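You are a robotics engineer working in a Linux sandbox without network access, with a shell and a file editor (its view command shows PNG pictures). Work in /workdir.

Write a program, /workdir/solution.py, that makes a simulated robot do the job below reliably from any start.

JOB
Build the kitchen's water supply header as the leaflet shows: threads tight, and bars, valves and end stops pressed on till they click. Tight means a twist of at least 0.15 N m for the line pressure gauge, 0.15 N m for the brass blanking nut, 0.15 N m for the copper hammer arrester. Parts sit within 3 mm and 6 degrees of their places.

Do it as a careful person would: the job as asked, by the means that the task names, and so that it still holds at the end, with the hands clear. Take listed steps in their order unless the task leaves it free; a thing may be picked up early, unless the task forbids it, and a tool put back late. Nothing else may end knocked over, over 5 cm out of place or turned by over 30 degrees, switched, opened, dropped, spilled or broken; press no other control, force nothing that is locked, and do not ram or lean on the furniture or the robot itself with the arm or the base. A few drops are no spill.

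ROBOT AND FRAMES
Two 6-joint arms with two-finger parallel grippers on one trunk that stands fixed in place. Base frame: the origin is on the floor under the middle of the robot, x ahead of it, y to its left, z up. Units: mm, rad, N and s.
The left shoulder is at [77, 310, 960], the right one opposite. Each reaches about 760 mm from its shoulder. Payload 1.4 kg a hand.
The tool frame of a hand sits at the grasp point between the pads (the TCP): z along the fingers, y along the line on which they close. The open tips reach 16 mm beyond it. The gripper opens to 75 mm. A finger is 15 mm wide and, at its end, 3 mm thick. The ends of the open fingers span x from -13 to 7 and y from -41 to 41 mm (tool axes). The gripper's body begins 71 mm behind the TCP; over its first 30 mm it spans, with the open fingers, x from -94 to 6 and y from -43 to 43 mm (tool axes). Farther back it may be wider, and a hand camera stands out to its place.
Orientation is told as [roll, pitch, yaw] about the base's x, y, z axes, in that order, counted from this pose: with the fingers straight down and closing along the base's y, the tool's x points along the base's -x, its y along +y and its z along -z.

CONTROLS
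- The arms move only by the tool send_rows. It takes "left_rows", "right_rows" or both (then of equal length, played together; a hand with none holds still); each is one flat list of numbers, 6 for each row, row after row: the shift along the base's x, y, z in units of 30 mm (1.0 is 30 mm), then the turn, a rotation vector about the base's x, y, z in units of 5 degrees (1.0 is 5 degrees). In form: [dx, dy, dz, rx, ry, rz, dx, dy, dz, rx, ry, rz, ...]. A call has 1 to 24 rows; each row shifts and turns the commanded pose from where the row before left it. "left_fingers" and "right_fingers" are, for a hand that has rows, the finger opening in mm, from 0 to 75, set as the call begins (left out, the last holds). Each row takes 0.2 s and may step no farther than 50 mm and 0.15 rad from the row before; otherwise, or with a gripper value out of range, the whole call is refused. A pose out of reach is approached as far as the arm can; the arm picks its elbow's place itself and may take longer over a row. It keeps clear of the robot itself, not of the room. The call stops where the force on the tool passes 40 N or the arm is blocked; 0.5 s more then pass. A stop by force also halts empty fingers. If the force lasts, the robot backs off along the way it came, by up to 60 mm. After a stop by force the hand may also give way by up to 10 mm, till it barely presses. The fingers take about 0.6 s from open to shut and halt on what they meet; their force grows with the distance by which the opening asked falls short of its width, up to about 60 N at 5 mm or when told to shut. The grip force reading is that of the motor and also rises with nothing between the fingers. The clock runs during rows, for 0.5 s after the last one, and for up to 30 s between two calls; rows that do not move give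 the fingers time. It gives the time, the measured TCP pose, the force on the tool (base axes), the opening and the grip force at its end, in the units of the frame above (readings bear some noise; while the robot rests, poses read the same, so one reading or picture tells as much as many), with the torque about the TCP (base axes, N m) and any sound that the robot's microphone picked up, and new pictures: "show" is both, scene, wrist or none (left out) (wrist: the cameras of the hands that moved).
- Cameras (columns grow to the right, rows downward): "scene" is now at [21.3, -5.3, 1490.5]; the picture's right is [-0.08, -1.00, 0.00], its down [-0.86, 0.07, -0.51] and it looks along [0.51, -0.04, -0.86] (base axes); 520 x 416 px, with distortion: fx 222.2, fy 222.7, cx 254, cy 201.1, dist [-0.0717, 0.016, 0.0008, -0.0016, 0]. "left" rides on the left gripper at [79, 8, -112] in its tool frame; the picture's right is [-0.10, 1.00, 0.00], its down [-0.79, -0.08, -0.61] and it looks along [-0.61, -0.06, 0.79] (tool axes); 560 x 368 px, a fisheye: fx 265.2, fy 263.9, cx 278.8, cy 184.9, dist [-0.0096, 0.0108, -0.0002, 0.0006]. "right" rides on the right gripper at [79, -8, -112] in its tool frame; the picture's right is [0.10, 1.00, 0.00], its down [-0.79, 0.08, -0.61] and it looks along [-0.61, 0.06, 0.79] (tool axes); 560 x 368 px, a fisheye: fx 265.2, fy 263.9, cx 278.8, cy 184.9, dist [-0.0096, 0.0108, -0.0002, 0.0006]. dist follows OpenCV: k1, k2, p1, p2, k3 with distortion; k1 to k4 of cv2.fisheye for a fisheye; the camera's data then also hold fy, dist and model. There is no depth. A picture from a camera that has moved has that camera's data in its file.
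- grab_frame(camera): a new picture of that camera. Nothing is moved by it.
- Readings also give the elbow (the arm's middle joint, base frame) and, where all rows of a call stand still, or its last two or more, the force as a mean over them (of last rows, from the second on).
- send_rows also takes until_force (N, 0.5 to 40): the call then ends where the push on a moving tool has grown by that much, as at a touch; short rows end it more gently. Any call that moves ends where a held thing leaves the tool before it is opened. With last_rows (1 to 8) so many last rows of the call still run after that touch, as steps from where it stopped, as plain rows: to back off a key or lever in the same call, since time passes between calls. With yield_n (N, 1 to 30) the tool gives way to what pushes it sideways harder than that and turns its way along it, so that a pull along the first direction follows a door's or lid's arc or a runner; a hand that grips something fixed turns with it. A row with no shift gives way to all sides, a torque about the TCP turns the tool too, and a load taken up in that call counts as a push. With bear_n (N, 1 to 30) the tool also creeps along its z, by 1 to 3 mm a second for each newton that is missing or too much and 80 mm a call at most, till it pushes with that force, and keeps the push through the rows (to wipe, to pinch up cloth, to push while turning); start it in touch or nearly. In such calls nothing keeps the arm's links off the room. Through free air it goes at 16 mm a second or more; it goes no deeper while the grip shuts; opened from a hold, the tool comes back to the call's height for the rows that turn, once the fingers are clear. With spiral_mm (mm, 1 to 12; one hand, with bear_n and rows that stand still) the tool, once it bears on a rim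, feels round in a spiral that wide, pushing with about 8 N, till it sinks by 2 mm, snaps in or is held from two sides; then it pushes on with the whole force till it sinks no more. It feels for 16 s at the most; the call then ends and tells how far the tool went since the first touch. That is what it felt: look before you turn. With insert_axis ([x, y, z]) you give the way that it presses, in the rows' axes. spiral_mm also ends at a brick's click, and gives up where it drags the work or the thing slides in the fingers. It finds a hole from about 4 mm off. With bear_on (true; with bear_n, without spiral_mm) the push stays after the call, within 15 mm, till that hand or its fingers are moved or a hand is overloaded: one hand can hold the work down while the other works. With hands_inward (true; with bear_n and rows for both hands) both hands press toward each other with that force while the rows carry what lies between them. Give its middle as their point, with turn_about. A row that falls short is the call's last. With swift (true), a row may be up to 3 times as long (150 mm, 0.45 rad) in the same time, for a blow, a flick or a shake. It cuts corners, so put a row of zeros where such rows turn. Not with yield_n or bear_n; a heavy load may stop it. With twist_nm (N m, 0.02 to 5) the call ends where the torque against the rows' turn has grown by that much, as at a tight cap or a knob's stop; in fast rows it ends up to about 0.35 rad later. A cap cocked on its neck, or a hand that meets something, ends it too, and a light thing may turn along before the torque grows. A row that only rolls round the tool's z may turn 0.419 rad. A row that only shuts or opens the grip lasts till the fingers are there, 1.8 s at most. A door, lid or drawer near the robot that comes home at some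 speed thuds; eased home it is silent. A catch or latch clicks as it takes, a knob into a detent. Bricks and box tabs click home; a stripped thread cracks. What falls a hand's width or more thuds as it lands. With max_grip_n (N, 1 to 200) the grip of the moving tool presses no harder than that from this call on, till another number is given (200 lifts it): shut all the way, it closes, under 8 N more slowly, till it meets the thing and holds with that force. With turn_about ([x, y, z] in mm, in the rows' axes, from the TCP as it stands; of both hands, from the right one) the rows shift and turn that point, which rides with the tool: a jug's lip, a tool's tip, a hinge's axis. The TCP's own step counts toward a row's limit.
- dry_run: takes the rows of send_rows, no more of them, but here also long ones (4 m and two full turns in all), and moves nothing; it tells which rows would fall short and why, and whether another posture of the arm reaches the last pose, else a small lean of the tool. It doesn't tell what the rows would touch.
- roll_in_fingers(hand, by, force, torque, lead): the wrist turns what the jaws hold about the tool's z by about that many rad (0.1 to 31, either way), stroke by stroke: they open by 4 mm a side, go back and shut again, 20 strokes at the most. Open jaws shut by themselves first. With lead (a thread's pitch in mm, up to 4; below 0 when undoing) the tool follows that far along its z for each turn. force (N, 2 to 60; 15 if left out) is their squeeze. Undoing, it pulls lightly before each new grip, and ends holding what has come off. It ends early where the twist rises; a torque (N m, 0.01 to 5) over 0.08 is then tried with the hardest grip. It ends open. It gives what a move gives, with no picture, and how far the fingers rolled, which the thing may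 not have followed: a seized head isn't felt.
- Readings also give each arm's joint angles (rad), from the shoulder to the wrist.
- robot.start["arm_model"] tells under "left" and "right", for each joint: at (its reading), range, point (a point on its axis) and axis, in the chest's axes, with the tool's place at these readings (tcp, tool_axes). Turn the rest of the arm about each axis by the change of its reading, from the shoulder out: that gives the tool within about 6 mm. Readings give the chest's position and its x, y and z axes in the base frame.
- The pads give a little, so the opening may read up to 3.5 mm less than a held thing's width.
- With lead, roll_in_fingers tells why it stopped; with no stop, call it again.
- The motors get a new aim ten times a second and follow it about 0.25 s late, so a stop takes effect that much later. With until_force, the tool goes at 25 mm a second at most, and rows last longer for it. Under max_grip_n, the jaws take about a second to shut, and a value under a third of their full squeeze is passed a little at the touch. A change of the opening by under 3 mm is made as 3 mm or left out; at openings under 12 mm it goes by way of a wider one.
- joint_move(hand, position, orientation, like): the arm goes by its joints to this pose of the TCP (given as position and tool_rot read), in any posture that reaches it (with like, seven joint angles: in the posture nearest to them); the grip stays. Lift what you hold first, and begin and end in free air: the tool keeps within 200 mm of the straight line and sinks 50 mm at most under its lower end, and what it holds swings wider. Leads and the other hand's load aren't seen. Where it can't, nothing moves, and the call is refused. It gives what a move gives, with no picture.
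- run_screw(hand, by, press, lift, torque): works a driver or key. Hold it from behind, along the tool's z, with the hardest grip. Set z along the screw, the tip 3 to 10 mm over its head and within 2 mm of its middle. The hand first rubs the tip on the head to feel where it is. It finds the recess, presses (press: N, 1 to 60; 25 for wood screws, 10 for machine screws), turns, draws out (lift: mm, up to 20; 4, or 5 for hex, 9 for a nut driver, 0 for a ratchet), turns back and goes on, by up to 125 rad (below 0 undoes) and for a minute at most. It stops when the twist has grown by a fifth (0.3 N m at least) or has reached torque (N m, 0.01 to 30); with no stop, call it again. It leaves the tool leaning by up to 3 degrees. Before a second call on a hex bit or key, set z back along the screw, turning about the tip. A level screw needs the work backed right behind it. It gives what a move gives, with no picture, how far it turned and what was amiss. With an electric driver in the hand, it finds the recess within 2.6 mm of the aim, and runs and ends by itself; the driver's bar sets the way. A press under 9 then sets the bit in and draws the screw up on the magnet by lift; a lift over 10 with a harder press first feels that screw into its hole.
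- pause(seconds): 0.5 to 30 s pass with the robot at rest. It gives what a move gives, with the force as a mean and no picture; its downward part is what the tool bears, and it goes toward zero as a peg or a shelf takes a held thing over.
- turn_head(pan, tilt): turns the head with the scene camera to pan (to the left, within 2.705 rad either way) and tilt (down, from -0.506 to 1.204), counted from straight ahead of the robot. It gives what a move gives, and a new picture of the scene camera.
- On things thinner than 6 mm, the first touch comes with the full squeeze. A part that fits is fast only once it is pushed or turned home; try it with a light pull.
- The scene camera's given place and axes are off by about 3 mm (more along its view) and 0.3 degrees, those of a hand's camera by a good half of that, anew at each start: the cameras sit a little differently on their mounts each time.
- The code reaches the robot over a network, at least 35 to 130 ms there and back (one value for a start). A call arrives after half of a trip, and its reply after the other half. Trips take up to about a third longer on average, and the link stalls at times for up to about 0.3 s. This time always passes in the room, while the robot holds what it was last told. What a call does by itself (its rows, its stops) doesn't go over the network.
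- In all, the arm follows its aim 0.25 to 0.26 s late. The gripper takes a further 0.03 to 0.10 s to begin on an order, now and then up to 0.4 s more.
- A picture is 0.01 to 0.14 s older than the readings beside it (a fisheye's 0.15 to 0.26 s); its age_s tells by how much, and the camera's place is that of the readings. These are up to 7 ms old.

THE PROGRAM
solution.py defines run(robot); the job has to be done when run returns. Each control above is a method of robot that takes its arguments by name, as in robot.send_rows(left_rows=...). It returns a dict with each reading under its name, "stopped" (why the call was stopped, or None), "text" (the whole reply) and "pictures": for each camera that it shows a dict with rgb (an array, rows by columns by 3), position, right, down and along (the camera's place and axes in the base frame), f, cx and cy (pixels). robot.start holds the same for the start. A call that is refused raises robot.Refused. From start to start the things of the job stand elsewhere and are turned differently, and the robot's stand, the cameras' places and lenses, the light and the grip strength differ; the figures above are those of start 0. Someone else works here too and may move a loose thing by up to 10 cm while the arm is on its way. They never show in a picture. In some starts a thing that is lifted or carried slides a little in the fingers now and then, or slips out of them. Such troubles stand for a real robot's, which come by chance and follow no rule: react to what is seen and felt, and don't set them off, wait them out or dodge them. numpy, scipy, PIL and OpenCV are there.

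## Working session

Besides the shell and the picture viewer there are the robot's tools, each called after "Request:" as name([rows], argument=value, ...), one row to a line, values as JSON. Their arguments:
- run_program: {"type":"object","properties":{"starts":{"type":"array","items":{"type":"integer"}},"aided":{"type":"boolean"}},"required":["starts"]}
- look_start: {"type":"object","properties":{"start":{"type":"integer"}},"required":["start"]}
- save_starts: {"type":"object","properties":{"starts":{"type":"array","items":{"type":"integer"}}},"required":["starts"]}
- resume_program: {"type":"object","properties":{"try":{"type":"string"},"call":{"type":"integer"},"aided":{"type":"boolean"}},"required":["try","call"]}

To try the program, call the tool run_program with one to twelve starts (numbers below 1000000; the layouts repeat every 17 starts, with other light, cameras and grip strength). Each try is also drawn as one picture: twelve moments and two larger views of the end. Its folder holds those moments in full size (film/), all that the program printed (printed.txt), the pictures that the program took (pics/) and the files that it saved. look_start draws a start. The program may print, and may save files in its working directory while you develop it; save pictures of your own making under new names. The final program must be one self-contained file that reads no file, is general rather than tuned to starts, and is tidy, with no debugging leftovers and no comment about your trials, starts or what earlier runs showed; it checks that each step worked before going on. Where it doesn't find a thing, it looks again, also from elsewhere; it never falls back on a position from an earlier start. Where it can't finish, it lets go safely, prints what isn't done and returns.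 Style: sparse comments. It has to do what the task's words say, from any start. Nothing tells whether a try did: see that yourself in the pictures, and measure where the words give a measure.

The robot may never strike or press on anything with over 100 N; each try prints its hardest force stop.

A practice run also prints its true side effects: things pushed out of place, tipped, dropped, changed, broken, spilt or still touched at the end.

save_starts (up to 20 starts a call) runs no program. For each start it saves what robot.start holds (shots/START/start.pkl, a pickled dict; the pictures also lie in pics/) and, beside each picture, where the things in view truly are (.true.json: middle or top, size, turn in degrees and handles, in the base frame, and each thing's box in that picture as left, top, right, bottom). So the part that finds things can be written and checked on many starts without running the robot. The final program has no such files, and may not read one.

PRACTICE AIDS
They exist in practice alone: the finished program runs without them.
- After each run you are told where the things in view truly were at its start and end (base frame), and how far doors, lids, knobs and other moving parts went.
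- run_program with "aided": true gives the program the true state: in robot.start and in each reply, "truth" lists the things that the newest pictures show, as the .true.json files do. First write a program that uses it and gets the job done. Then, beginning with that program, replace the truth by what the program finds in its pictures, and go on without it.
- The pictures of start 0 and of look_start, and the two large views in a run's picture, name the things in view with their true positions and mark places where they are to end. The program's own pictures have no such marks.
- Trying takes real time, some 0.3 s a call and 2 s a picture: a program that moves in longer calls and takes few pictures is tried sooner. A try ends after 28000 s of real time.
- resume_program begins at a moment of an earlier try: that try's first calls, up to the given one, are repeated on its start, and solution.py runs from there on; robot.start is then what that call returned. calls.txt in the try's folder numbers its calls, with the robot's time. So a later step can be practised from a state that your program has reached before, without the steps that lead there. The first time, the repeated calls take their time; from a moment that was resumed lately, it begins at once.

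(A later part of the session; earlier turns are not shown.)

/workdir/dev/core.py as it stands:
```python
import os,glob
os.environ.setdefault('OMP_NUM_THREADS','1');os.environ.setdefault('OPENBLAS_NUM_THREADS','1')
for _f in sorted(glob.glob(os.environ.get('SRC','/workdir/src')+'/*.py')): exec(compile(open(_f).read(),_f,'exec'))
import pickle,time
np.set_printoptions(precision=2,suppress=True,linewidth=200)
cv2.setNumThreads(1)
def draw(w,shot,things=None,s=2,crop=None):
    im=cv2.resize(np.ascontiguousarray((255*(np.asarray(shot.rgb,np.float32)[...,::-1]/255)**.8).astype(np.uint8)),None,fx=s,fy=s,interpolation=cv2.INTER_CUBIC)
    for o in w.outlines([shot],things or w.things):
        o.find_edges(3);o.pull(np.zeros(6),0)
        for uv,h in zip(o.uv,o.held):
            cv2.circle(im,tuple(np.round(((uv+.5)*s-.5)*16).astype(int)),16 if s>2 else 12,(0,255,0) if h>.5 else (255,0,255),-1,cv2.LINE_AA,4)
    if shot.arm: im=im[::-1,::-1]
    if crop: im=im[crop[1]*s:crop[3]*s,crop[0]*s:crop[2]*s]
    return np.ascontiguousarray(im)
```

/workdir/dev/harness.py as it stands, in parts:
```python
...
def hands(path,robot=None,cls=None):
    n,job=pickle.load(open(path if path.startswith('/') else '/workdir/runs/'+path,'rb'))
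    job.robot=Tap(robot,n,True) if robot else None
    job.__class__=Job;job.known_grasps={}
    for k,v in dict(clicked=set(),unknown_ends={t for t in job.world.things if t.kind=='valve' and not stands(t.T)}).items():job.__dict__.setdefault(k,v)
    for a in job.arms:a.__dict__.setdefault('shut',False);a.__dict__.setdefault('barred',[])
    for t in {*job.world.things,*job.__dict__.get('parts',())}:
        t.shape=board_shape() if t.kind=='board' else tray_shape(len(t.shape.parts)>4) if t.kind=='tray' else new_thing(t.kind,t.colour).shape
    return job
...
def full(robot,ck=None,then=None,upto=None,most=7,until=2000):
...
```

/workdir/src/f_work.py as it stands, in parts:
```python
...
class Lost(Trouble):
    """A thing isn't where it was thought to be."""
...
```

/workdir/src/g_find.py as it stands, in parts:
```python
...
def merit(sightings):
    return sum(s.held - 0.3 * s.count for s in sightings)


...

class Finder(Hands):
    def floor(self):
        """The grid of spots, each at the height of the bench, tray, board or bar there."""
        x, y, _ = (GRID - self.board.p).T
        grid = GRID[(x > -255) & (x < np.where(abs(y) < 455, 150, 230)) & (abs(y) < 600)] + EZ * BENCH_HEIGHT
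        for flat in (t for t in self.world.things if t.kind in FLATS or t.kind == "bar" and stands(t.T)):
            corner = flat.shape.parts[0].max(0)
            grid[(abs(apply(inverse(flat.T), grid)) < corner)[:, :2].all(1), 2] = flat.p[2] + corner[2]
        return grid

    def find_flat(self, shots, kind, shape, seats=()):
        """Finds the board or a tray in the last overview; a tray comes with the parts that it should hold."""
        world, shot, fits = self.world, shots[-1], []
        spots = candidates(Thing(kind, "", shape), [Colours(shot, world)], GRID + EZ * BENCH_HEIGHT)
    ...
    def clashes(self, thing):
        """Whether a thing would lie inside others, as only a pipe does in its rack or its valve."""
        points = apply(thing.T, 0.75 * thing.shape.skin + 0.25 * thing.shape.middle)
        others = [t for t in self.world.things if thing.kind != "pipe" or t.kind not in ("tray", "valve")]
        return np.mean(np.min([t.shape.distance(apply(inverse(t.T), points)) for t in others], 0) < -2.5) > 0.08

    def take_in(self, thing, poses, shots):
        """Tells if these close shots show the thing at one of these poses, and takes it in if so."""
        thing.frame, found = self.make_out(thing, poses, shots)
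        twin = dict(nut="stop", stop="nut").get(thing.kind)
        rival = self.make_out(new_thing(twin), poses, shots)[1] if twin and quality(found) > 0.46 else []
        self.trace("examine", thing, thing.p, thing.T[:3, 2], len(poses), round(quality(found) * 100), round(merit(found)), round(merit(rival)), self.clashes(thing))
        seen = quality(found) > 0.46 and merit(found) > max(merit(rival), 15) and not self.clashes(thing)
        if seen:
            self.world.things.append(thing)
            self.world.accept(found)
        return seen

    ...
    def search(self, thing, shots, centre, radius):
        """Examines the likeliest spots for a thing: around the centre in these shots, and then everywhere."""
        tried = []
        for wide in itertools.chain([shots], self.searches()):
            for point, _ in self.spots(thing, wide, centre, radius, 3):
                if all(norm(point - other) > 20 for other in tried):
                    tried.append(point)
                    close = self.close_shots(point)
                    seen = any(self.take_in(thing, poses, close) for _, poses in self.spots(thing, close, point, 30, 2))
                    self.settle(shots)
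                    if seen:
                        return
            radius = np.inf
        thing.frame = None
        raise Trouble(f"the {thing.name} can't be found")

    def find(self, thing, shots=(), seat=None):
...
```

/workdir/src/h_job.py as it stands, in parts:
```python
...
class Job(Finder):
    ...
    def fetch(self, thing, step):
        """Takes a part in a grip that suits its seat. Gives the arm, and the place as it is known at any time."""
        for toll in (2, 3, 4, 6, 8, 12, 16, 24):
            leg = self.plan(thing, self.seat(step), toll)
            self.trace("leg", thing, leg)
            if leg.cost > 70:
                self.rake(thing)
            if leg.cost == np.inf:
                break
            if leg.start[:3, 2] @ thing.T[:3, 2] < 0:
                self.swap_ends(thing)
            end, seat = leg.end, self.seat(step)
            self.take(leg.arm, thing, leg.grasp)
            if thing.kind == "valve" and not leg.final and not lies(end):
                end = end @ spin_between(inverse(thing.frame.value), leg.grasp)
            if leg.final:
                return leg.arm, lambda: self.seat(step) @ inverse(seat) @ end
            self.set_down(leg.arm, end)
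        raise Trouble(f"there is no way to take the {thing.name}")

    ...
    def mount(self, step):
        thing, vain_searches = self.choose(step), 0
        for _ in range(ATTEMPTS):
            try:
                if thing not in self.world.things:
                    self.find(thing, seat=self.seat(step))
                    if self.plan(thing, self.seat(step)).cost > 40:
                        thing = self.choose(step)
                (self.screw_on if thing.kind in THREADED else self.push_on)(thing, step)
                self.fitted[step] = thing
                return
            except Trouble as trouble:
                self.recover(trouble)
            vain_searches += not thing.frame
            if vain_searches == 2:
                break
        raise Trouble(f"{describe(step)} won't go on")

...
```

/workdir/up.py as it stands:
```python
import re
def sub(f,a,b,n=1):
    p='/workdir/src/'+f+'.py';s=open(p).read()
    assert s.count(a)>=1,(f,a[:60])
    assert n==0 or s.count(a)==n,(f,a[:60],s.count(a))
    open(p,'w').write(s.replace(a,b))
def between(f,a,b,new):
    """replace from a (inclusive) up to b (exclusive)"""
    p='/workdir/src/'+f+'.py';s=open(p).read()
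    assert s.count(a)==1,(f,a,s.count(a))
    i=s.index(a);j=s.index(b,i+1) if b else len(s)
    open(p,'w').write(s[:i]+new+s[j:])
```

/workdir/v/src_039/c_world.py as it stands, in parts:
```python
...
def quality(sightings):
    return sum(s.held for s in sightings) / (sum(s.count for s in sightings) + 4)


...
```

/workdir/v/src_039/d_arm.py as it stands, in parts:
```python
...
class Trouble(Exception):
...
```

```bash
cd /workdir; cat > /tmp/e.py <<'EOF'
from up import *
sub('g_find','''        seen = quality(found) > 0.46 and merit(found) > max(merit(rival), 15) and not self.clashes(thing)
''','''        least = 15 if thing in self.elusive else 28
        seen = quality(found) > 0.46 and merit(found) > max(merit(rival), least) and not self.clashes(thing)
''')
sub('g_find','''class Finder(Hands):
''','''class Finder(Hands):
    def __init__(self, robot):
        super().__init__(robot)
        self.elusive = set()

''')
sub('g_find','''        thing.frame = None
        raise Trouble(f"the {thing.name} can't be found")''','''        thing.frame = None
        self.elusive.add(thing)
        raise Trouble(f"the {thing.name} can't be found")''')
sub('h_job','''        raise Trouble(f"there is no way to take the {thing.name}")''','''        thing.frame = None
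        raise Lost(thing, "can't be taken where it was seen")''')
sub('h_job','if vain_searches == 2:','if vain_searches == 3:')
EOF
PYTHONPATH=. python3 /tmp/e.py; sed -i 's/for k,v in dict(clicked=set(),/for k,v in dict(clicked=set(),elusive=set(),/' dev/harness.py; cd dev; python3 - <<'EOF'
from harness import *
for ck in('01','13'):
  job=hands(f'039_start177/ck_{ck}.pkl')
  for x in job.parts:
    job.world.things.remove(x)
    if job.clashes(x):print(ck,x.name)
    job.world.things.append(x)
EOF
```

```text
13 red bar
13 blue bar
```

Request:
resume_program(try="039_start181", call=675, aided=true)

```text
start 181: the program ran to its end; ended at 1440 s after 176 calls; force stops 0; side effects: none; picture: runs/043_start181/film.png
truly, at the start (base frame, mm): red test pipe middle [399.0, -231.0, 787.0], turned -92.0 degrees; red test pipe middle [567.0, -236.0, 787.0], turned -92.0 degrees; blue test pipe middle [455.0, -232.0, 787.0], turned -92.0 degrees; blue test pipe middle [623.0, -237.0, 787.0], turned -92.0 degrees; blue test pipe middle [511.0, -234.0, 787.0], turned -92.0 degrees; red header bar middle [513.0, 422.0, 773.0], turned 0.0 degrees; red push-fit valve middle [397.0, -303.0, 779.0], turned -2.0 degrees; brass end stop middle [402.0, 280.0, 763.0], turned -90.0 degrees; red push-fit valve middle [565.0, -308.0, 779.0], turned -2.0 degrees; brass end stop middle [570.0, 280.0, 763.0], turned -90.0 degrees; blue header bar middle [506.0, -372.0, 773.0], turned -2.0 degrees; blue push-fit valve middle [453.0, -304.0, 779.0], turned -2.0 degrees; brass end stop middle [458.0, 280.0, 763.0], turned -90.0 degrees; blue push-fit valve middle [621.0, -309.0, 779.0], turned -2.0 degrees; brass end stop middle [626.0, 280.0, 763.0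], turned -90.0 degrees; blue push-fit valve middle [509.0, -306.0, 779.0], turned -2.0 degrees
truly, at the end (base frame, mm): red test pipe middle [399.0, -231.0, 787.0], turned -92.0 degrees; red test pipe middle [567.0, -236.0, 787.0], turned -92.0 degrees; blue test pipe middle [455.0, -232.0, 787.0], turned -92.0 degrees; blue test pipe middle [623.0, -237.0, 787.0], turned -92.0 degrees; blue test pipe middle [511.0, -234.0, 787.0], turned -92.0 degrees; red header bar middle [638.0, 61.0, 789.0], turned -90.0 degrees; red push-fit valve middle [632.0, 80.0, 823.0], turned -90.0 degrees; brass end stop middle [402.0, 280.0, 763.0], turned -90.0 degrees; red push-fit valve middle [632.0, 140.0, 823.0], turned -90.0 degrees; brass end stop middle [570.0, 280.0, 763.0], turned -90.0 degrees; blue header bar middle [538.0, 61.0, 789.0], turned -90.0 degrees; blue push-fit valve middle [532.0, 80.0, 823.0], turned -91.0 degrees; brass end stop middle [458.0, 280.0, 763.0], turned -90.0 degrees; blue push-fit valve middle [532.0, 140.0, 823.0], turned -90.0 degrees; brass end stop middle [626.0, 280.0, 763.0], turned -90.0 degrees; blue push-fit valve middle [532.0, 19.0, 824.0], turned -90.0 degrees
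DONE 10 of 20 t 1439.9 cpu 27 real 261 MB 288
```

```bash
cd /workdir; grep -v "^the\|^!!\| turn " runs/043_start181/log.txt | cut -c1-170 | head -32 | tail -26;  grep " turn \| screw " runs/043_start181/log.txt | tail -5 | cut -c1-170; cp -r src v/src_044; cat > solution.py <<'EOF'
import sys; sys.path.insert(0,'/workdir/dev')
from harness import *
def run(robot): full(robot,most=9,until=2600)
EOF
```

```text
  #702 t=1194.7 bearings right 6 73 426
  #702 look arrester q [45, 46, 48, 65, 66, 65] [ 596.  -142.8  772.2] [   6.3 -111.  -107.7]
  #708 t=1206.7 bearings right 15 66 487
  #708 look arrester q [55, 46, 51, 69, 64, 67] [ 467.4 -144.7  761.7] [ 23.5 -87.4 -73.8] inhand [ 2.8  5.9 24.7] (61, -75)
  #714 look arrester q [74, 74, 67] [ 461.3 -138.1  751.4] [ 25.4 -93.2 -69.4]
LEG arrester right True 0.9 h [ 0.  0. 88.] from (151, -36) to (40, 52) [632.8 -41.7 793.5] [ 0. -0.  1.]
  #717 t=1223.0 bearings right 5 68 445
  #717 look arrester q [77, 77, 70] [ 460.9 -137.6  752.9] [ 25.3 -94.5 -68.8]
  #723 t=1235.4 bearings right 10 66 517
  #723 look arrester q [66, 64, 62] [624.6 -31.  808. ] [ -0.6   1.  158.8] inhand [ 0.6  0.3 86.2] (-119, 52)
  #729 t=1243.0 lower arrester 0 [0. 0. 0.] [ 1.4  0.6 11.3  0.4 -0.2 -1.2]
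  #730 look arrester q [67, 64, 70] [632.2 -40.1 805.7] [  -1.3    0.9 -142. ] inhand [ 0.8 -0.4 86.3] (-179, 52)
  #730 t=1243.0 lower arrester 0 [0. 0. 0.] [-0.6  1.6 12.2  1.2  0.2 58.5]
  #733 look arrester q [70, 65, 66] [631.1 -41.8 814.5] [  -1.8    1.  -142. ] inhand [ 0.7 -0.4 86.4] (-179, 52)
  #736 t=1249.9 lower arrester 1 [0. 0. 0.] [-3.2 -2.3  4.9  0.7  1.  58.8]
  #737 look arrester q [67, 69, 69] [631.8 -42.9 799.7] [   0.1    0.4 -142.1] inhand [ 0.9 -0.4 86.2] (-178, 50)
  #737 t=1249.9 lower arrester 1 [0. 0. 0.] [-1.1 -1.2  6.3  0.6 -0.9 58.4]
  #739 look arrester q [66, 48, 62] [631.9 -41.6 799.6] [ -0.7  -0.  164. ] inhand [ 0.7 -0.4 86.1] (-178, 49)
  #742 t=1257.0 stroke arrester right [ 0.  0. 45.] 90.0 54.6
  #744 t=1261.0 bearings right 25 69 342
  #744 look arrester q [69, 70, 70] [632.5 -43.5 800. ] [  0.3  -0.  163.9]
  #749 t=1273.8 screw arrester 1 6.8 0 90.0 1.4
  #753 t=1282.8 screw arrester 2 6.4 0 180.0 2.1
  #757 t=1291.6 screw arrester 3 6.1 0 270.0 2.1
  #762 look arrester q [68, 68, 68] [632.6 -42.6 797.5] [  0.5  -0.1 166.7]
  #762 t=1300.8 screw arrester 4 4.0 0 0.0 2.2
  #841 t=1427.9 turn right [-7.9  4.8 -3.2 -0.3  1.5  2.5] 3.9 5.1 [-12.1  -6.7   6.8] 23.4
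  #842 t=1428.9 turn right [-9.4  5.9 -3.  -0.6  2.   4. ] 9.0 9.9 [-4.1 -4.2  5.8] 23.8
  #845 t=1432.1 screw arrester 16 -0.6 1 54.8 2.1
  #847 t=1434.6 turn right [-0.9  1.9  0.2  0.2 -0.3  1.1] 5.1 5.4 [6.  0.2 2.2] 24.1
  #850 t=1436.6 screw arrester 17 -0.2 1 62.6 2.1
```

Request:
run_program(starts=[186,187,188,189,191,192,199,201], aided=true)

```text
start 186: the program ran to its end; ended at 1458 s after 869 calls; force stops 0; side effects: none; picture: runs/044_start186/film.png
truly, at the start (base frame, mm): red test pipe middle [371.0, -258.0, 787.0], turned -97.0 degrees; red test pipe middle [538.0, -278.0, 787.0], turned -97.0 degrees; blue test pipe middle [426.0, -265.0, 787.0], turned -97.0 degrees; blue test pipe middle [593.0, -284.0, 787.0], turned -97.0 degrees; blue test pipe middle [482.0, -271.0, 787.0], turned -97.0 degrees; red header bar middle [479.0, 375.0, 773.0], turned 0.0 degrees; red push-fit valve middle [362.0, -330.0, 779.0], turned -7.0 degrees; brass end stop middle [368.0, 233.0, 763.0], turned -90.0 degrees; red push-fit valve middle [529.0, -349.0, 779.0], turned -7.0 degrees; brass end stop middle [536.0, 233.0, 763.0], turned -90.0 degrees; blue header bar middle [465.0, -408.0, 773.0], turned -7.0 degrees; blue push-fit valve middle [418.0, -336.0, 779.0], turned -7.0 degrees; brass end stop middle [424.0, 233.0, 763.0], turned -90.0 degrees; blue push-fit valve middle [585.0, -356.0, 779.0], turned -7.0 degrees; brass end stop middle [592.0, 233.0, 763.0], turned -90.0 degrees; blue push-fit valve middle [473.0, -343.0, 779.0], turned -7.0 degrees
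truly, at the end (base frame, mm): red test pipe middle [588.0, 30.0, 868.0], turned -72.0 degrees; red test pipe middle [588.0, 90.0, 868.0], turned -125.0 degrees; blue test pipe middle [488.0, 30.0, 868.0], turned -29.0 degrees; blue test pipe middle [488.0, 89.0, 868.0], turned -81.0 degrees; blue test pipe middle [488.0, -30.0, 868.0], turned -34.0 degrees; red header bar middle [588.0, 11.0, 789.0], turned -90.0 degrees; red push-fit valve middle [582.0, 30.0, 823.0], turned -89.0 degrees; brass end stop middle [488.0, 89.0, 900.0], turned -21.0 degrees; red push-fit valve middle [582.0, 90.0, 823.0], turned -90.0 degrees; brass end stop middle [588.0, 90.0, 900.0], turned -64.0 degrees; blue header bar middle [488.0, 11.0, 789.0], turned -90.0 degrees; blue push-fit valve middle [482.0, 30.0, 823.0], turned -90.0 degrees; brass end stop middle [488.0, 30.0, 900.0], turned -57.0 degrees; blue push-fit valve middle [482.0, 90.0, 823.0], turned -89.0 degrees; brass end stop middle [488.0, -30.0, 900.0], turned -122.0 degrees; blue push-fit valve middle [482.0, -30.0, 823.0], turned -90.0 degrees
DONE 20 of 20 t 1457.9 cpu 85 real 1295 MB 369

start 187: the program ran to its end; ended at 1434 s after 877 calls; force stops 0; side effects: none; picture: runs/044_start187/film.png
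truly, at the start (base frame, mm): red test pipe middle [367.0, -225.0, 787.0], turned -91.0 degrees; red test pipe middle [535.0, -227.0, 787.0], turned -91.0 degrees; blue test pipe middle [423.0, -226.0, 787.0], turned -91.0 degrees; blue test pipe middle [591.0, -228.0, 787.0], turned -91.0 degrees; blue test pipe middle [479.0, -226.0, 787.0], turned -91.0 degrees; red header bar middle [461.0, 421.0, 773.0], turned 6.0 degrees; red push-fit valve middle [319.0, -287.0, 755.0], turned -164.0 degrees; brass end stop middle [365.0, 268.0, 763.0], turned -84.0 degrees; red push-fit valve middle [535.0, -299.0, 779.0], turned -1.0 degrees; brass end stop middle [532.0, 285.0, 763.0], turned -84.0 degrees; blue header bar middle [477.0, -364.0, 773.0], turned -1.0 degrees; blue push-fit valve middle [423.0, -298.0, 779.0], turned -1.0 degrees; brass end stop middle [420.0, 274.0, 763.0], turned -84.0 degrees; blue push-fit valve middle [591.0, -300.0, 779.0], turned -1.0 degrees; brass end stop middle [588.0, 290.0, 763.0], turned -84.0 degrees; blue push-fit valve middle [479.0, -298.0, 779.0], turned -1.0 degrees
truly, at the end (base frame, mm): red test pipe middle [589.0, 30.0, 868.0], turned -60.0 degrees; red test pipe middle [588.0, 90.0, 868.0], turned -138.0 degrees; blue test pipe middle [488.0, 30.0, 868.0], turned -30.0 degrees; blue test pipe middle [488.0, 90.0, 868.0], turned -85.0 degrees; blue test pipe middle [488.0, -31.0, 868.0], turned -35.0 degrees; red header bar middle [588.0, 11.0, 789.0], turned -90.0 degrees; red push-fit valve middle [582.0, 90.0, 823.0], turned -90.0 degrees; brass end stop middle [488.0, 90.0, 900.0], turned -179.0 degrees; red push-fit valve middle [582.0, 30.0, 823.0], turned -90.0 degrees; brass end stop middle [588.0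, 30.0, 900.0], turned -160.0 degrees; blue header bar middle [488.0, 11.0, 789.0], turned -90.0 degrees; blue push-fit valve middle [482.0, 30.0, 823.0], turned -91.0 degrees; brass end stop middle [488.0, 30.0, 900.0], turned -180.0 degrees; blue push-fit valve middle [482.0, 90.0, 823.0], turned -93.0 degrees; brass end stop middle [488.0, -31.0, 900.0], turned -125.0 degrees; blue push-fit valve middle [482.0, -30.0, 823.0], turned -90.0 degrees
DONE 20 of 20 t 1434.1 cpu 95 real 1306 MB 322

start 188: the program ran to its end; ended at 1399 s after 838 calls; force stops 1, the hardest at 40 N; side effects: none; picture: runs/044_start188/film.png
truly, at the start (base frame, mm): red test pipe middle [373.0, -218.0, 787.0], turned -97.0 degrees; red test pipe middle [540.0, -238.0, 787.0], turned -97.0 degrees; blue test pipe middle [428.0, -225.0, 787.0], turned -97.0 degrees; blue test pipe middle [595.0, -245.0, 787.0], turned -97.0 degrees; blue test pipe middle [484.0, -231.0, 787.0], turned -97.0 degrees; red header bar middle [456.0, 388.0, 773.0], turned 1.0 degrees; red push-fit valve middle [364.0, -289.0, 779.0], turned -7.0 degrees; brass end stop middle [348.0, 244.0, 763.0], turned -89.0 degrees; red push-fit valve middle [531.0, -309.0, 779.0], turned -7.0 degrees; brass end stop middle [516.0, 248.0, 763.0], turned -89.0 degrees; blue header bar middle [467.0, -368.0, 773.0], turned -7.0 degrees; blue push-fit valve middle [420.0, -296.0, 779.0], turned -7.0 degrees; brass end stop middle [404.0, 245.0, 763.0], turned -89.0 degrees; blue push-fit valve middle [587.0, -316.0, 779.0], turned -7.0 degrees; brass end stop middle [572.0, 249.0, 763.0], turned -89.0 degrees; blue push-fit valve middle [475.0, -303.0, 779.0], turned -7.0 degrees
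truly, at the end (base frame, mm): red test pipe middle [588.0, 30.0, 868.0], turned -60.0 degrees; red test pipe middle [588.0, 90.0, 868.0], turned -157.0 degrees; blue test pipe middle [488.0, 29.0, 868.0], turned -12.0 degrees; blue test pipe middle [488.0, 90.0, 868.0], turned -90.0 degrees; blue test pipe middle [488.0, -30.0, 868.0], turned -123.0 degrees; red header bar middle [588.0, 11.0, 789.0], turned -90.0 degrees; red push-fit valve middle [582.0, 90.0, 823.0], turned -90.0 degrees; brass end stop middle [488.0, 90.0, 900.0], turned -180.0 degrees; red push-fit valve middle [582.0, 30.0, 823.0], turned -91.0 degrees; brass end stop middle [588.0, 30.0, 900.0], turned -57.0 degrees; blue header bar middle [488.0, 11.0, 789.0], turned -90.0 degrees; blue push-fit valve middle [482.0, -30.0, 823.0], turned -90.0 degrees; brass end stop middle [488.0, 29.0, 900.0], turned -38.0 degrees; blue push-fit valve middle [482.0, 90.0, 823.0], turned -90.0 degrees; brass end stop middle [488.0, -30.0, 900.0], turned -123.0 degrees; blue push-fit valve middle [482.0, 30.0, 823.0], turned -90.0 degrees
DONE 20 of 20 t 1399.2 cpu 83 real 1245 MB 365

start 189: the program ran to its end; ended at 1284 s after 608 calls; force stops 0; side effects: none; picture: runs/044_start189/film.png
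truly, at the start (base frame, mm): red test pipe middle [376.0, -206.0, 787.0], turned -95.0 degrees; red test pipe middle [543.0, -221.0, 787.0], turned -95.0 degrees; blue test pipe middle [432.0, -211.0, 787.0], turned -95.0 degrees; blue test pipe middle [599.0, -227.0, 787.0], turned -95.0 degrees; blue test pipe middle [488.0, -216.0, 787.0], turned -95.0 degrees; red header bar middle [467.0, 409.0, 773.0], turned 1.0 degrees; red push-fit valve middle [356.0, -267.0, 763.0], turned 171.0 degrees; brass end stop middle [359.0, 265.0, 763.0], turned -89.0 degrees; red push-fit valve middle [537.0, -293.0, 779.0], turned -5.0 degrees; brass end stop middle [527.0, 268.0, 763.0], turned -89.0 degrees; blue header bar middle [474.0, -353.0, 773.0], turned -5.0 degrees; blue push-fit valve middle [425.0, -283.0, 779.0], turned -5.0 degrees; brass end stop middle [415.0, 266.0, 763.0], turned -89.0 degrees; blue push-fit valve middle [593.0, -298.0, 779.0], turned -5.0 degrees; brass end stop middle [583.0, 270.0, 763.0], turned -89.0 degrees; blue push-fit valve middle [481.0, -288.0, 779.0], turned -5.0 degrees
truly, at the end (base frame, mm): red test pipe middle [376.0, -206.0, 787.0], turned -95.0 degrees; red test pipe middle [543.0, -221.0, 787.0], turned -95.0 degrees; blue test pipe middle [432.0, -211.0, 787.0], turned -95.0 degrees; blue test pipe middle [599.0, -226.0, 787.0], turned -95.0 degrees; blue test pipe middle [488.0, -216.0, 787.0], turned -95.0 degrees; red header bar middle [588.0, 61.0, 789.0], turned -90.0 degrees; red push-fit valve middle [356.0, -267.0, 763.0], turned 171.0 degrees; brass end stop middle [359.0, 265.0, 763.0], turned -89.0 degrees; red push-fit valve middle [537.0, -293.0, 779.0], turned -5.0 degrees; brass end stop middle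 [527.0, 268.0, 763.0], turned -89.0 degrees; blue header bar middle [488.0, 61.0, 789.0], turned -90.0 degrees; blue push-fit valve middle [425.0, -283.0, 779.0], turned -5.0 degrees; brass end stop middle [415.0, 266.0, 763.0], turned -89.0 degrees; blue push-fit valve middle [593.0, -298.0, 779.0], turned -5.0 degrees; brass end stop middle [583.0, 270.0, 763.0], turned -89.0 degrees; blue push-fit valve middle [481.0, -288.0, 779.0], turned -5.0 degrees
#266 stopped in row 6 (right hand): the held thing left the tool; the commanded pose is now the
#267 the gauge isn't in the fingers
#401 the gauge can't be found
#506 the gauge can't be found
#608 the gauge can't be found
GAVE UP the gauge at port 4 of the blue bar won't go on
DONE 3 of 20 t 1283.8 cpu 189 real 1127 MB 371

start 191: the program ran to its end; ended at 1591 s after 964 calls; force stops 0; side effects: none; picture: runs/044_start191/film.png
truly, at the start (base frame, mm): red test pipe middle [368.0, -292.0, 787.0], turned -87.0 degrees; red test pipe middle [536.0, -283.0, 787.0], turned -87.0 degrees; blue test pipe middle [424.0, -289.0, 787.0], turned -87.0 degrees; blue test pipe middle [592.0, -280.0, 787.0], turned -87.0 degrees; blue test pipe middle [480.0, -286.0, 787.0], turned -87.0 degrees; red header bar middle [479.0, 325.0, 773.0], turned 0.0 degrees; red push-fit valve middle [354.0, -351.0, 763.0], turned -177.0 degrees; brass end stop middle [330.0, 136.0, 753.0], turned 56.0 degrees; red push-fit valve middle [540.0, -355.0, 779.0], turned 3.0 degrees; brass end stop middle [536.0, 183.0, 763.0], turned -90.0 degrees; blue header bar middle [487.0, -424.0, 773.0], turned 3.0 degrees; blue push-fit valve middle [428.0, -361.0, 779.0], turned 3.0 degrees; brass end stop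 middle [424.0, 183.0, 763.0], turned -90.0 degrees; blue push-fit valve middle [596.0, -352.0, 779.0], turned 3.0 degrees; brass end stop middle [592.0, 183.0, 763.0], turned -90.0 degrees; blue push-fit valve middle [484.0, -358.0, 779.0], turned 3.0 degrees
truly, at the end (base frame, mm): red test pipe middle [589.0, -20.0, 868.0], turned 6.0 degrees; red test pipe middle [588.0, 40.0, 868.0], turned -131.0 degrees; blue test pipe middle [488.0, -20.0, 868.0], turned -77.0 degrees; blue test pipe middle [488.0, 40.0, 868.0], turned -65.0 degrees; blue test pipe middle [488.0, -80.0, 868.0], turned -165.0 degrees; red header bar middle [588.0, -39.0, 789.0], turned -90.0 degrees; red push-fit valve middle [582.0, 40.0, 823.0], turned -90.0 degrees; brass end stop middle [488.0, -80.0, 900.0], turned 15.0 degrees; red push-fit valve middle [582.0, -20.0, 823.0], turned -89.0 degrees; brass end stop middle [588.0, 40.0, 900.0], turned -148.0 degrees; blue header bar middle [488.0, -39.0, 789.0], turned -90.0 degrees; blue push-fit valve middle [482.0, -20.0, 823.0], turned -90.0 degrees; brass end stop middle [589.0, -20.0, 900.0], turned -114.0 degrees; blue push-fit valve middle [482.0, 40.0, 823.0], turned -90.0 degrees; brass end stop middle [488.0, 40.0, 900.0], turned -95.0 degrees; blue push-fit valve middle [482.0, -80.0, 823.0], turned -90.0 degrees
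#820 the blue pipe can't be made out in the fingers
DONE 20 of 20 t 1591.2 cpu 116 real 1449 MB 377

start 192: the program ran to its end; ended at 1513 s after 900 calls; force stops 0; side effects: none; picture: runs/044_start192/film.png
truly, at the start (base frame, mm): red test pipe middle [354.0, -190.0, 787.0], turned -85.0 degrees; red test pipe middle [521.0, -177.0, 787.0], turned -85.0 degrees; blue test pipe middle [410.0, -185.0, 787.0], turned -85.0 degrees; blue test pipe middle [577.0, -172.0, 787.0], turned -85.0 degrees; blue test pipe middle [466.0, -181.0, 787.0], turned -85.0 degrees; red header bar middle [494.0, 473.0, 773.0], turned 2.0 degrees; red push-fit valve middle [341.0, -249.0, 763.0], turned 163.0 degrees; brass end stop middle [387.0, 328.0, 763.0], turned -88.0 degrees; red push-fit valve middle [527.0, -248.0, 779.0], turned 5.0 degrees; brass end stop middle [555.0, 332.0, 763.0], turned -88.0 degrees; blue header bar middle [474.0, -358.0, 770.0], turned -10.0 degrees; blue push-fit valve middle [416.0, -257.0, 779.0], turned 5.0 degrees; brass end stop middle [443.0, 329.0, 763.0], turned -88.0 degrees; blue push-fit valve middle [583.0, -244.0, 779.0], turned 5.0 degrees; brass end stop middle [611.0, 334.0, 763.0], turned -88.0 degrees; blue push-fit valve middle [471.0, -253.0, 779.0], turned 5.0 degrees
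truly, at the end (base frame, mm): red test pipe middle [588.0, 130.0, 868.0], turned -33.0 degrees; red test pipe middle [589.0, 190.0, 868.0], turned -47.0 degrees; blue test pipe middle [488.0, 130.0, 868.0], turned -45.0 degrees; blue test pipe middle [489.0, 190.0, 868.0], turned -107.0 degrees; blue test pipe middle [488.0, 70.0, 868.0], turned -1.0 degrees; red header bar middle [588.0, 111.0, 789.0], turned -90.0 degrees; red push-fit valve middle [582.0, 190.0, 823.0], turned -90.0 degrees; brass end stop middle [488.0, 70.0, 900.0], turned 161.0 degrees; red push-fit valve middle [582.0, 130.0, 823.0], turned -90.0 degrees; brass end stop middle [588.0, 130.0, 900.0], turned -91.0 degrees; blue header bar middle [488.0, 111.0, 789.0], turned -90.0 degrees; blue push-fit valve middle [482.0, 70.0, 823.0], turned -90.0 degrees; brass end stop middle [488.0, 130.0, 900.0], turned -47.0 degrees; blue push-fit valve middle [482.0, 190.0, 823.0], turned -90.0 degrees; brass end stop middle [489.0, 190.0, 900.0], turned -91.0 degrees; blue push-fit valve middle [482.0, 130.0, 823.0], turned -92.0 degrees
DONE 20 of 20 t 1513.0 cpu 111 real 1377 MB 419

start 199: the program ran to its end; ended at 1602 s after 948 calls; force stops 0; side effects: none; picture: runs/044_start199/film.png
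truly, at the start (base frame, mm): red test pipe middle [401.0, -225.0, 787.0], turned -87.0 degrees; red test pipe middle [569.0, -217.0, 787.0], turned -87.0 degrees; blue test pipe middle [457.0, -222.0, 787.0], turned -87.0 degrees; blue test pipe middle [624.0, -214.0, 787.0], turned -87.0 degrees; blue test pipe middle [513.0, -219.0, 787.0], turned -87.0 degrees; red header bar middle [514.0, 393.0, 773.0], turned 1.0 degrees; red push-fit valve middle [367.0, -293.0, 754.0], turned 177.0 degrees; brass end stop middle [407.0, 249.0, 763.0], turned -89.0 degrees; red push-fit valve middle [572.0, -288.0, 779.0], turned 3.0 degrees; brass end stop middle [575.0, 253.0, 763.0], turned -89.0 degrees; blue header bar middle [519.0, -357.0, 773.0], turned 3.0 degrees; blue push-fit valve middle [460.0, -294.0, 779.0], turned 3.0 degrees; brass end stop middle [463.0, 250.0, 763.0], turned -89.0 degrees; blue push-fit valve middle [647.0, -278.0, 763.0], turned -1.0 degrees; brass end stop middle [631.0, 254.0, 763.0], turned -89.0 degrees; blue push-fit valve middle [516.0, -291.0, 779.0], turned 3.0 degrees
truly, at the end (base frame, mm): red test pipe middle [638.0, 30.0, 868.0], turned -60.0 degrees; red test pipe middle [638.0, 90.0, 868.0], turned -130.0 degrees; blue test pipe middle [538.0, 30.0, 868.0], turned -128.0 degrees; blue test pipe middle [539.0, 90.0, 868.0], turned -86.0 degrees; blue test pipe middle [538.0, -31.0, 868.0], turned -43.0 degrees; red header bar middle [638.0, 11.0, 789.0], turned -90.0 degrees; red push-fit valve middle [632.0, 90.0, 823.0], turned -91.0 degrees; brass end stop middle [538.0, 90.0, 900.0], turned -29.0 degrees; red push-fit valve middle [632.0, 30.0, 823.0], turned -92.0 degrees; brass end stop middle [638.0, 30.0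, 900.0], turned -149.0 degrees; blue header bar middle [538.0, 11.0, 789.0], turned -90.0 degrees; blue push-fit valve middle [532.0, 30.0, 823.0], turned -91.0 degrees; brass end stop middle [538.0, -31.0, 900.0], turned -55.0 degrees; blue push-fit valve middle [532.0, 90.0, 823.0], turned -90.0 degrees; brass end stop middle [638.0, 90.0, 900.0], turned -100.0 degrees; blue push-fit valve middle [532.0, -30.0, 823.0], turned -91.0 degrees
#454 the red valve hasn't clicked
DONE 20 of 20 t 1601.7 cpu 134 real 1490 MB 384

start 201: the program ran to its end; ended at 1640 s after 988 calls; force stops 0; side effects: none; picture: runs/044_start201/film.png
truly, at the start (base frame, mm): red test pipe middle [412.0, -184.0, 787.0], turned -88.0 degrees; red test pipe middle [580.0, -179.0, 787.0], turned -88.0 degrees; blue test pipe middle [468.0, -183.0, 787.0], turned -88.0 degrees; blue test pipe middle [636.0, -177.0, 787.0], turned -88.0 degrees; blue test pipe middle [524.0, -181.0, 787.0], turned -88.0 degrees; red header bar middle [546.0, 444.0, 773.0], turned -2.0 degrees; red push-fit valve middle [369.0, -259.0, 755.0], turned -165.0 degrees; brass end stop middle [377.0, 310.0, 752.0], turned 84.0 degrees; red push-fit valve middle [582.0, -251.0, 779.0], turned 2.0 degrees; brass end stop middle [599.0, 300.0, 763.0], turned -92.0 degrees; blue header bar middle [528.0, -319.0, 773.0], turned 2.0 degrees; blue push-fit valve middle [470.0, -255.0, 779.0], turned 2.0 degrees; brass end stop middle [487.0, 304.0, 763.0], turned -92.0 degrees; blue push-fit valve middle [638.0, -249.0, 779.0], turned 2.0 degrees; brass end stop middle [655.0, 298.0, 763.0], turned -92.0 degrees; blue push-fit valve middle [526.0, -253.0, 779.0], turned 2.0 degrees
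truly, at the end (base frame, mm): red test pipe middle [638.0, 80.0, 868.0], turned -58.0 degrees; red test pipe middle [638.0, 140.0, 868.0], turned -53.0 degrees; blue test pipe middle [539.0, 79.0, 868.0], turned -1.0 degrees; blue test pipe middle [538.0, 140.0, 868.0], turned -78.0 degrees; blue test pipe middle [538.0, 19.0, 868.0], turned -32.0 degrees; red header bar middle [638.0, 61.0, 789.0], turned -90.0 degrees; red push-fit valve middle [632.0, 140.0, 823.0], turned -90.0 degrees; brass end stop middle [538.0, 140.0, 900.0], turned -168.0 degrees; red push-fit valve middle [632.0, 80.0, 823.0], turned -90.0 degrees; brass end stop middle [638.0, 80.0, 900.0], turned -148.0 degrees; blue header bar middle [538.0, 61.0, 789.0], turned -90.0 degrees; blue push-fit valve middle [532.0, 20.0, 823.0], turned -89.0 degrees; brass end stop middle [638.0, 140.0, 900.0], turned -52.0 degrees; blue push-fit valve middle [532.0, 140.0, 823.0], turned -89.0 degrees; brass end stop middle [538.0, 19.0, 900.0], turned -120.0 degrees; blue push-fit valve middle [532.0, 80.0, 823.0], turned -89.0 degrees
#493 the red valve hasn't clicked
#495 the red valve has to be taken another way
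DONE 20 of 20 t 1640.0 cpu 142 real 1453 MB 372
```

```bash
cd /workdir; awk '/checkpoint 02/,0' runs/044_start189/log.txt | cut -c1-150 | head -32; python3 -c "
import cv2,glob
a=cv2.imread(sorted(glob.glob('runs/044_start189/pics/*scene.png'))[-1]);print(a.shape)
h,w=a.shape[:2]
cv2.imwrite('v/a.png',cv2.resize(a[int(h*.2):int(h*.8),int(w*.1):int(w*.9)],None,fx=1400/(w*.8),fy=1400/(w*.8),interpolation=cv2.INTER_CUBIC))"
```

```text
== checkpoint 02 at call 258 t=462.3 cpu 38
LEG gauge right True 0.2 h [ 0.  0. 39.] from (60, 25) to (50, 25) [490.5 -36.9 793.1] [ 0. -0.  1.]
  #261 look gauge q [74, 63, 71] [361.7 139.8 739. ] [-0.1  0.1 35.7]
  #266 stopped in row 6 (right hand): the held thing left the tool; the commanded pose is now the measured one ['heard: thud']
!! #266 t=480.4 Stopped('stopped in row 6 (right hand): the held thing left the tool; the commanded pose is now the measured one')
stopped in row 6 (right hand): the held thing left the tool; the commanded pose is now the measured one
!! #267 t=481.2 Lost("the gauge isn't in the fingers")
the gauge isn't in the fingers
  #275 t=499.1 examine gauge [433.2  71.6 788.3] [-0. -0.  1.] 1 7 -23 0 False
  #281 t=513.2 examine gauge [281.3 -12.8 751.2] [0.2 0.8 0.5] 11 9 -31 0 False
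  #281 t=513.2 examine gauge [282.1 -26.3 752. ] [0.2 0.9 0.4] 7 8 -34 0 False
  #286 t=528.5 examine gauge [293.4  13.8 746.5] [-0.   0.8  0.6] 13 8 -26 0 False
  #286 t=528.5 examine gauge [336.9 125.7 775.3] [-1.  -0.  -0.2] 6 9 -34 0 False
  #290 t=543.2 examine gauge [252.4  46.1 747.3] [0.9 0.1 0.4] 5 11 -34 0 False
  #290 t=543.2 examine gauge [336.7 147.7 758. ] [-1.   0.   0.3] 4 14 -23 0 False
  #296 t=557.7 examine gauge [674.4 360.5 767.7] [-0.2 -1.  -0. ] 25 24 -9 0 False
  #296 t=557.7 examine gauge [684.1 388.4 789. ] [-0. -0. -1.] 13 24 -9 0 False
  #301 t=573.0 examine gauge [ 688.1 -344.9  746. ] [-0.7 -0.1  0.7] 26 14 -16 0 False
  #301 t=573.0 examine gauge [ 668.  -411.2  762.4] [-0.2  1.   0.1] 6 11 -32 0 False
  #305 t=583.3 examine gauge [ 672.9 -153.4  754.6] [-0.7 -0.3  0.6] 24 14 -12 0 False
  #305 t=583.3 examine gauge [ 672.  -170.6  755.8] [-0.8 -0.1  0.6] 18 13 -13 0 False
  #311 t=600.2 examine gauge [ 678.3 -346.4  747. ] [-0.6 -0.5  0.6] 25 14 -17 0 False
  #311 t=600.2 examine gauge [ 678.2 -338.7  746.8] [-0.5 -0.6  0.6] 26 13 -19 0 False
  #324 t=630.0 examine gauge [329.2 281.5 772.7] [-1.   0.  -0.1] 1 11 -30 0 False
  #330 t=642.0 examine gauge [ 601.9 -215.2  757.5] [ 0.8 -0.   0.6] 4 26 -2 0 True
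  #330 t=642.0 examine gauge [ 617.1 -235.8  754.2] [0.8 0.5 0.3] 17 9 -8 0 False
  #334 t=650.5 examine gauge [533.3 -19.9 771.9] [0.9 0.1 0.4] 1 9 -35 0 False
  #334 t=650.5 examine gauge [531.4 -45.7 772.8] [0.9 0.1 0.4] 1 9 -30 0 False
  #352 t=687.7 examine gauge [ 658.3 -542.   740.6] [ 0. -0.  1.] 1 4 -42 0 False
  #352 t=687.7 examine gauge [ 686.3 -542.7  740.5] [-0. -0.  1.] 1 4 -46 0 False
  #370 t=724.1 examine gauge [ 351.7 -448.9  754.6] [-0.9  0.1  0.3] 6 8 -34 0 False
  #370 t=724.1 examine gauge [ 268.4 -416.6  759.5] [0.4 0.9 0.2] 5 7 -38 0 False
(416, 520, 3)
```

View /workdir/v/a.png

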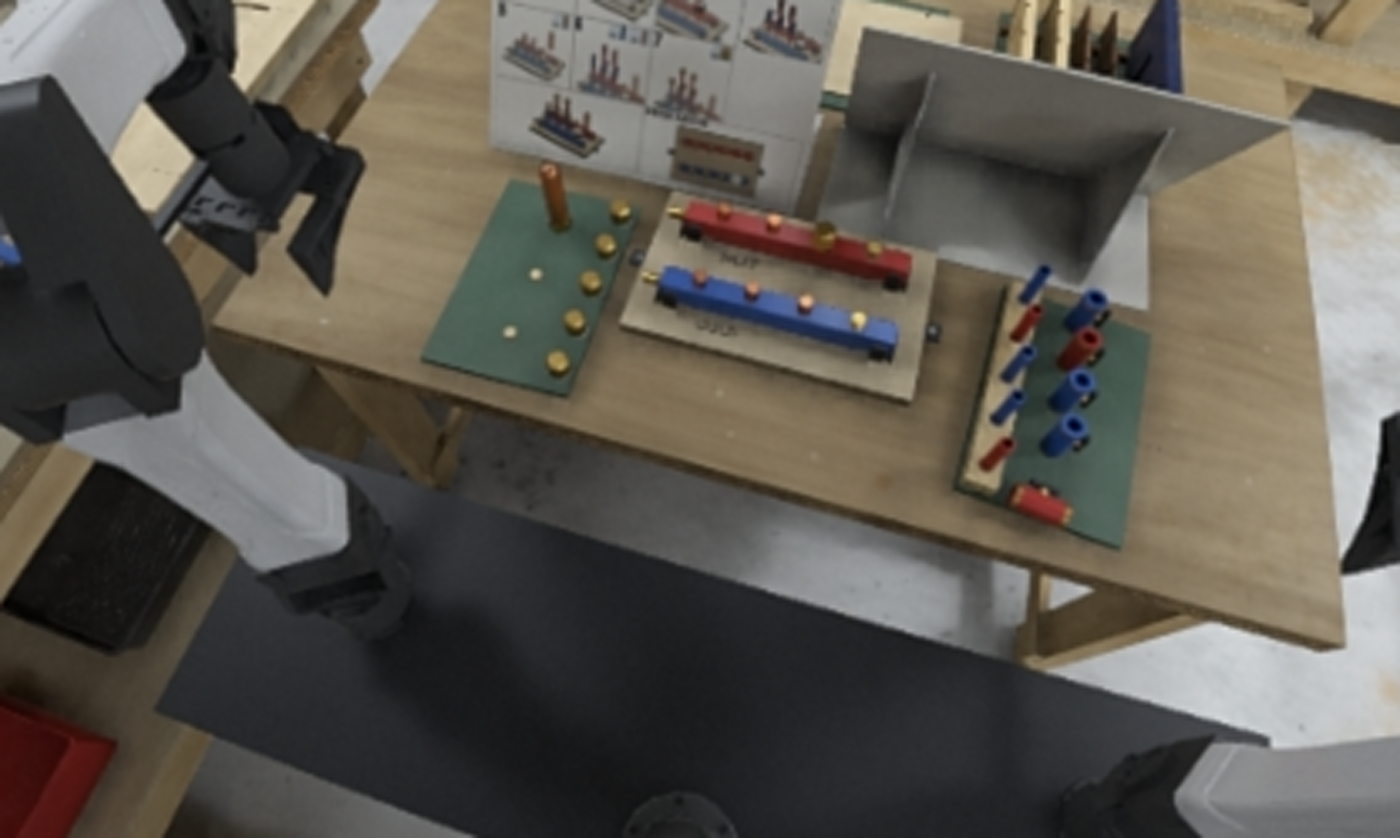

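```bash
cd /workdir; ls runs | tail -12; ls runs/044_start189 | head -30; ls runs/044_start189/film; sed -n 255,275p runs/044_start189/calls.txt | cut -c1-220; wc -l src/*.py
```

```text
040_start180
041_start181
042_start181
043_start181
044_start186
044_start187
044_start188
044_start189
044_start191
044_start192
044_start199
044_start201
calls.pkl
calls.txt
ck_00.pkl
ck_01.pkl
ck_02.pkl
ck_stock.pkl
film
film.png
log.txt
ov_0061_left.jpg
ov_0069_left.jpg
ov_0074_left.jpg
ov_0076_left.jpg
ov_0086_left.jpg
ov_0089_right.jpg
ov_0095_right.jpg
ov_0101_right.jpg
ov_0103_right.jpg
ov_0111_right.jpg
ov_0114_left.jpg
ov_0120_left.jpg
ov_0124_left.jpg
ov_0126_left.jpg
ov_0131_left.jpg
ov_0149_left.jpg
ov_0166_left.jpg
ov_0183_left.jpg
ov_0200_left.jpg
ov_0217_left.jpg
ov_0222_left.jpg
00_0s.png
01_49s.png
02_93s.png
03_157s.png
04_233s.png
05_360s.png
06_498s.png
07_696s.png
08_810s.png
09_991s.png
10_1092s.png
11_1284s.png
255 459.2 s send_rows
256 460.4 s send_rows
257 460.5 s grab_frame
258 462.3 s send_rows
259 467.1 s send_rows
260 472.3 s send_rows
261 472.4 s grab_frame
262 474.6 s send_rows
263 475.4 s send_rows
264 477.1 s send_rows
265 478.1 s send_rows
266 480.4 s send_rows
267 481.2 s send_rows
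268 482.2 s send_rows
269 483.6 s send_rows
270 488.6 s send_rows
271 492.4 s send_rows
272 492.4 s grab_frame
273 498.1 s send_rows
274 499.1 s send_rows
275 499.2 s grab_frame
   208 src/a_base.py
   235 src/b_shapes.py
   354 src/c_world.py
   342 src/d_arm.py
   195 src/e_plan.py
   425 src/f_work.py
   317 src/g_find.py
   188 src/h_job.py
  2264 total
```

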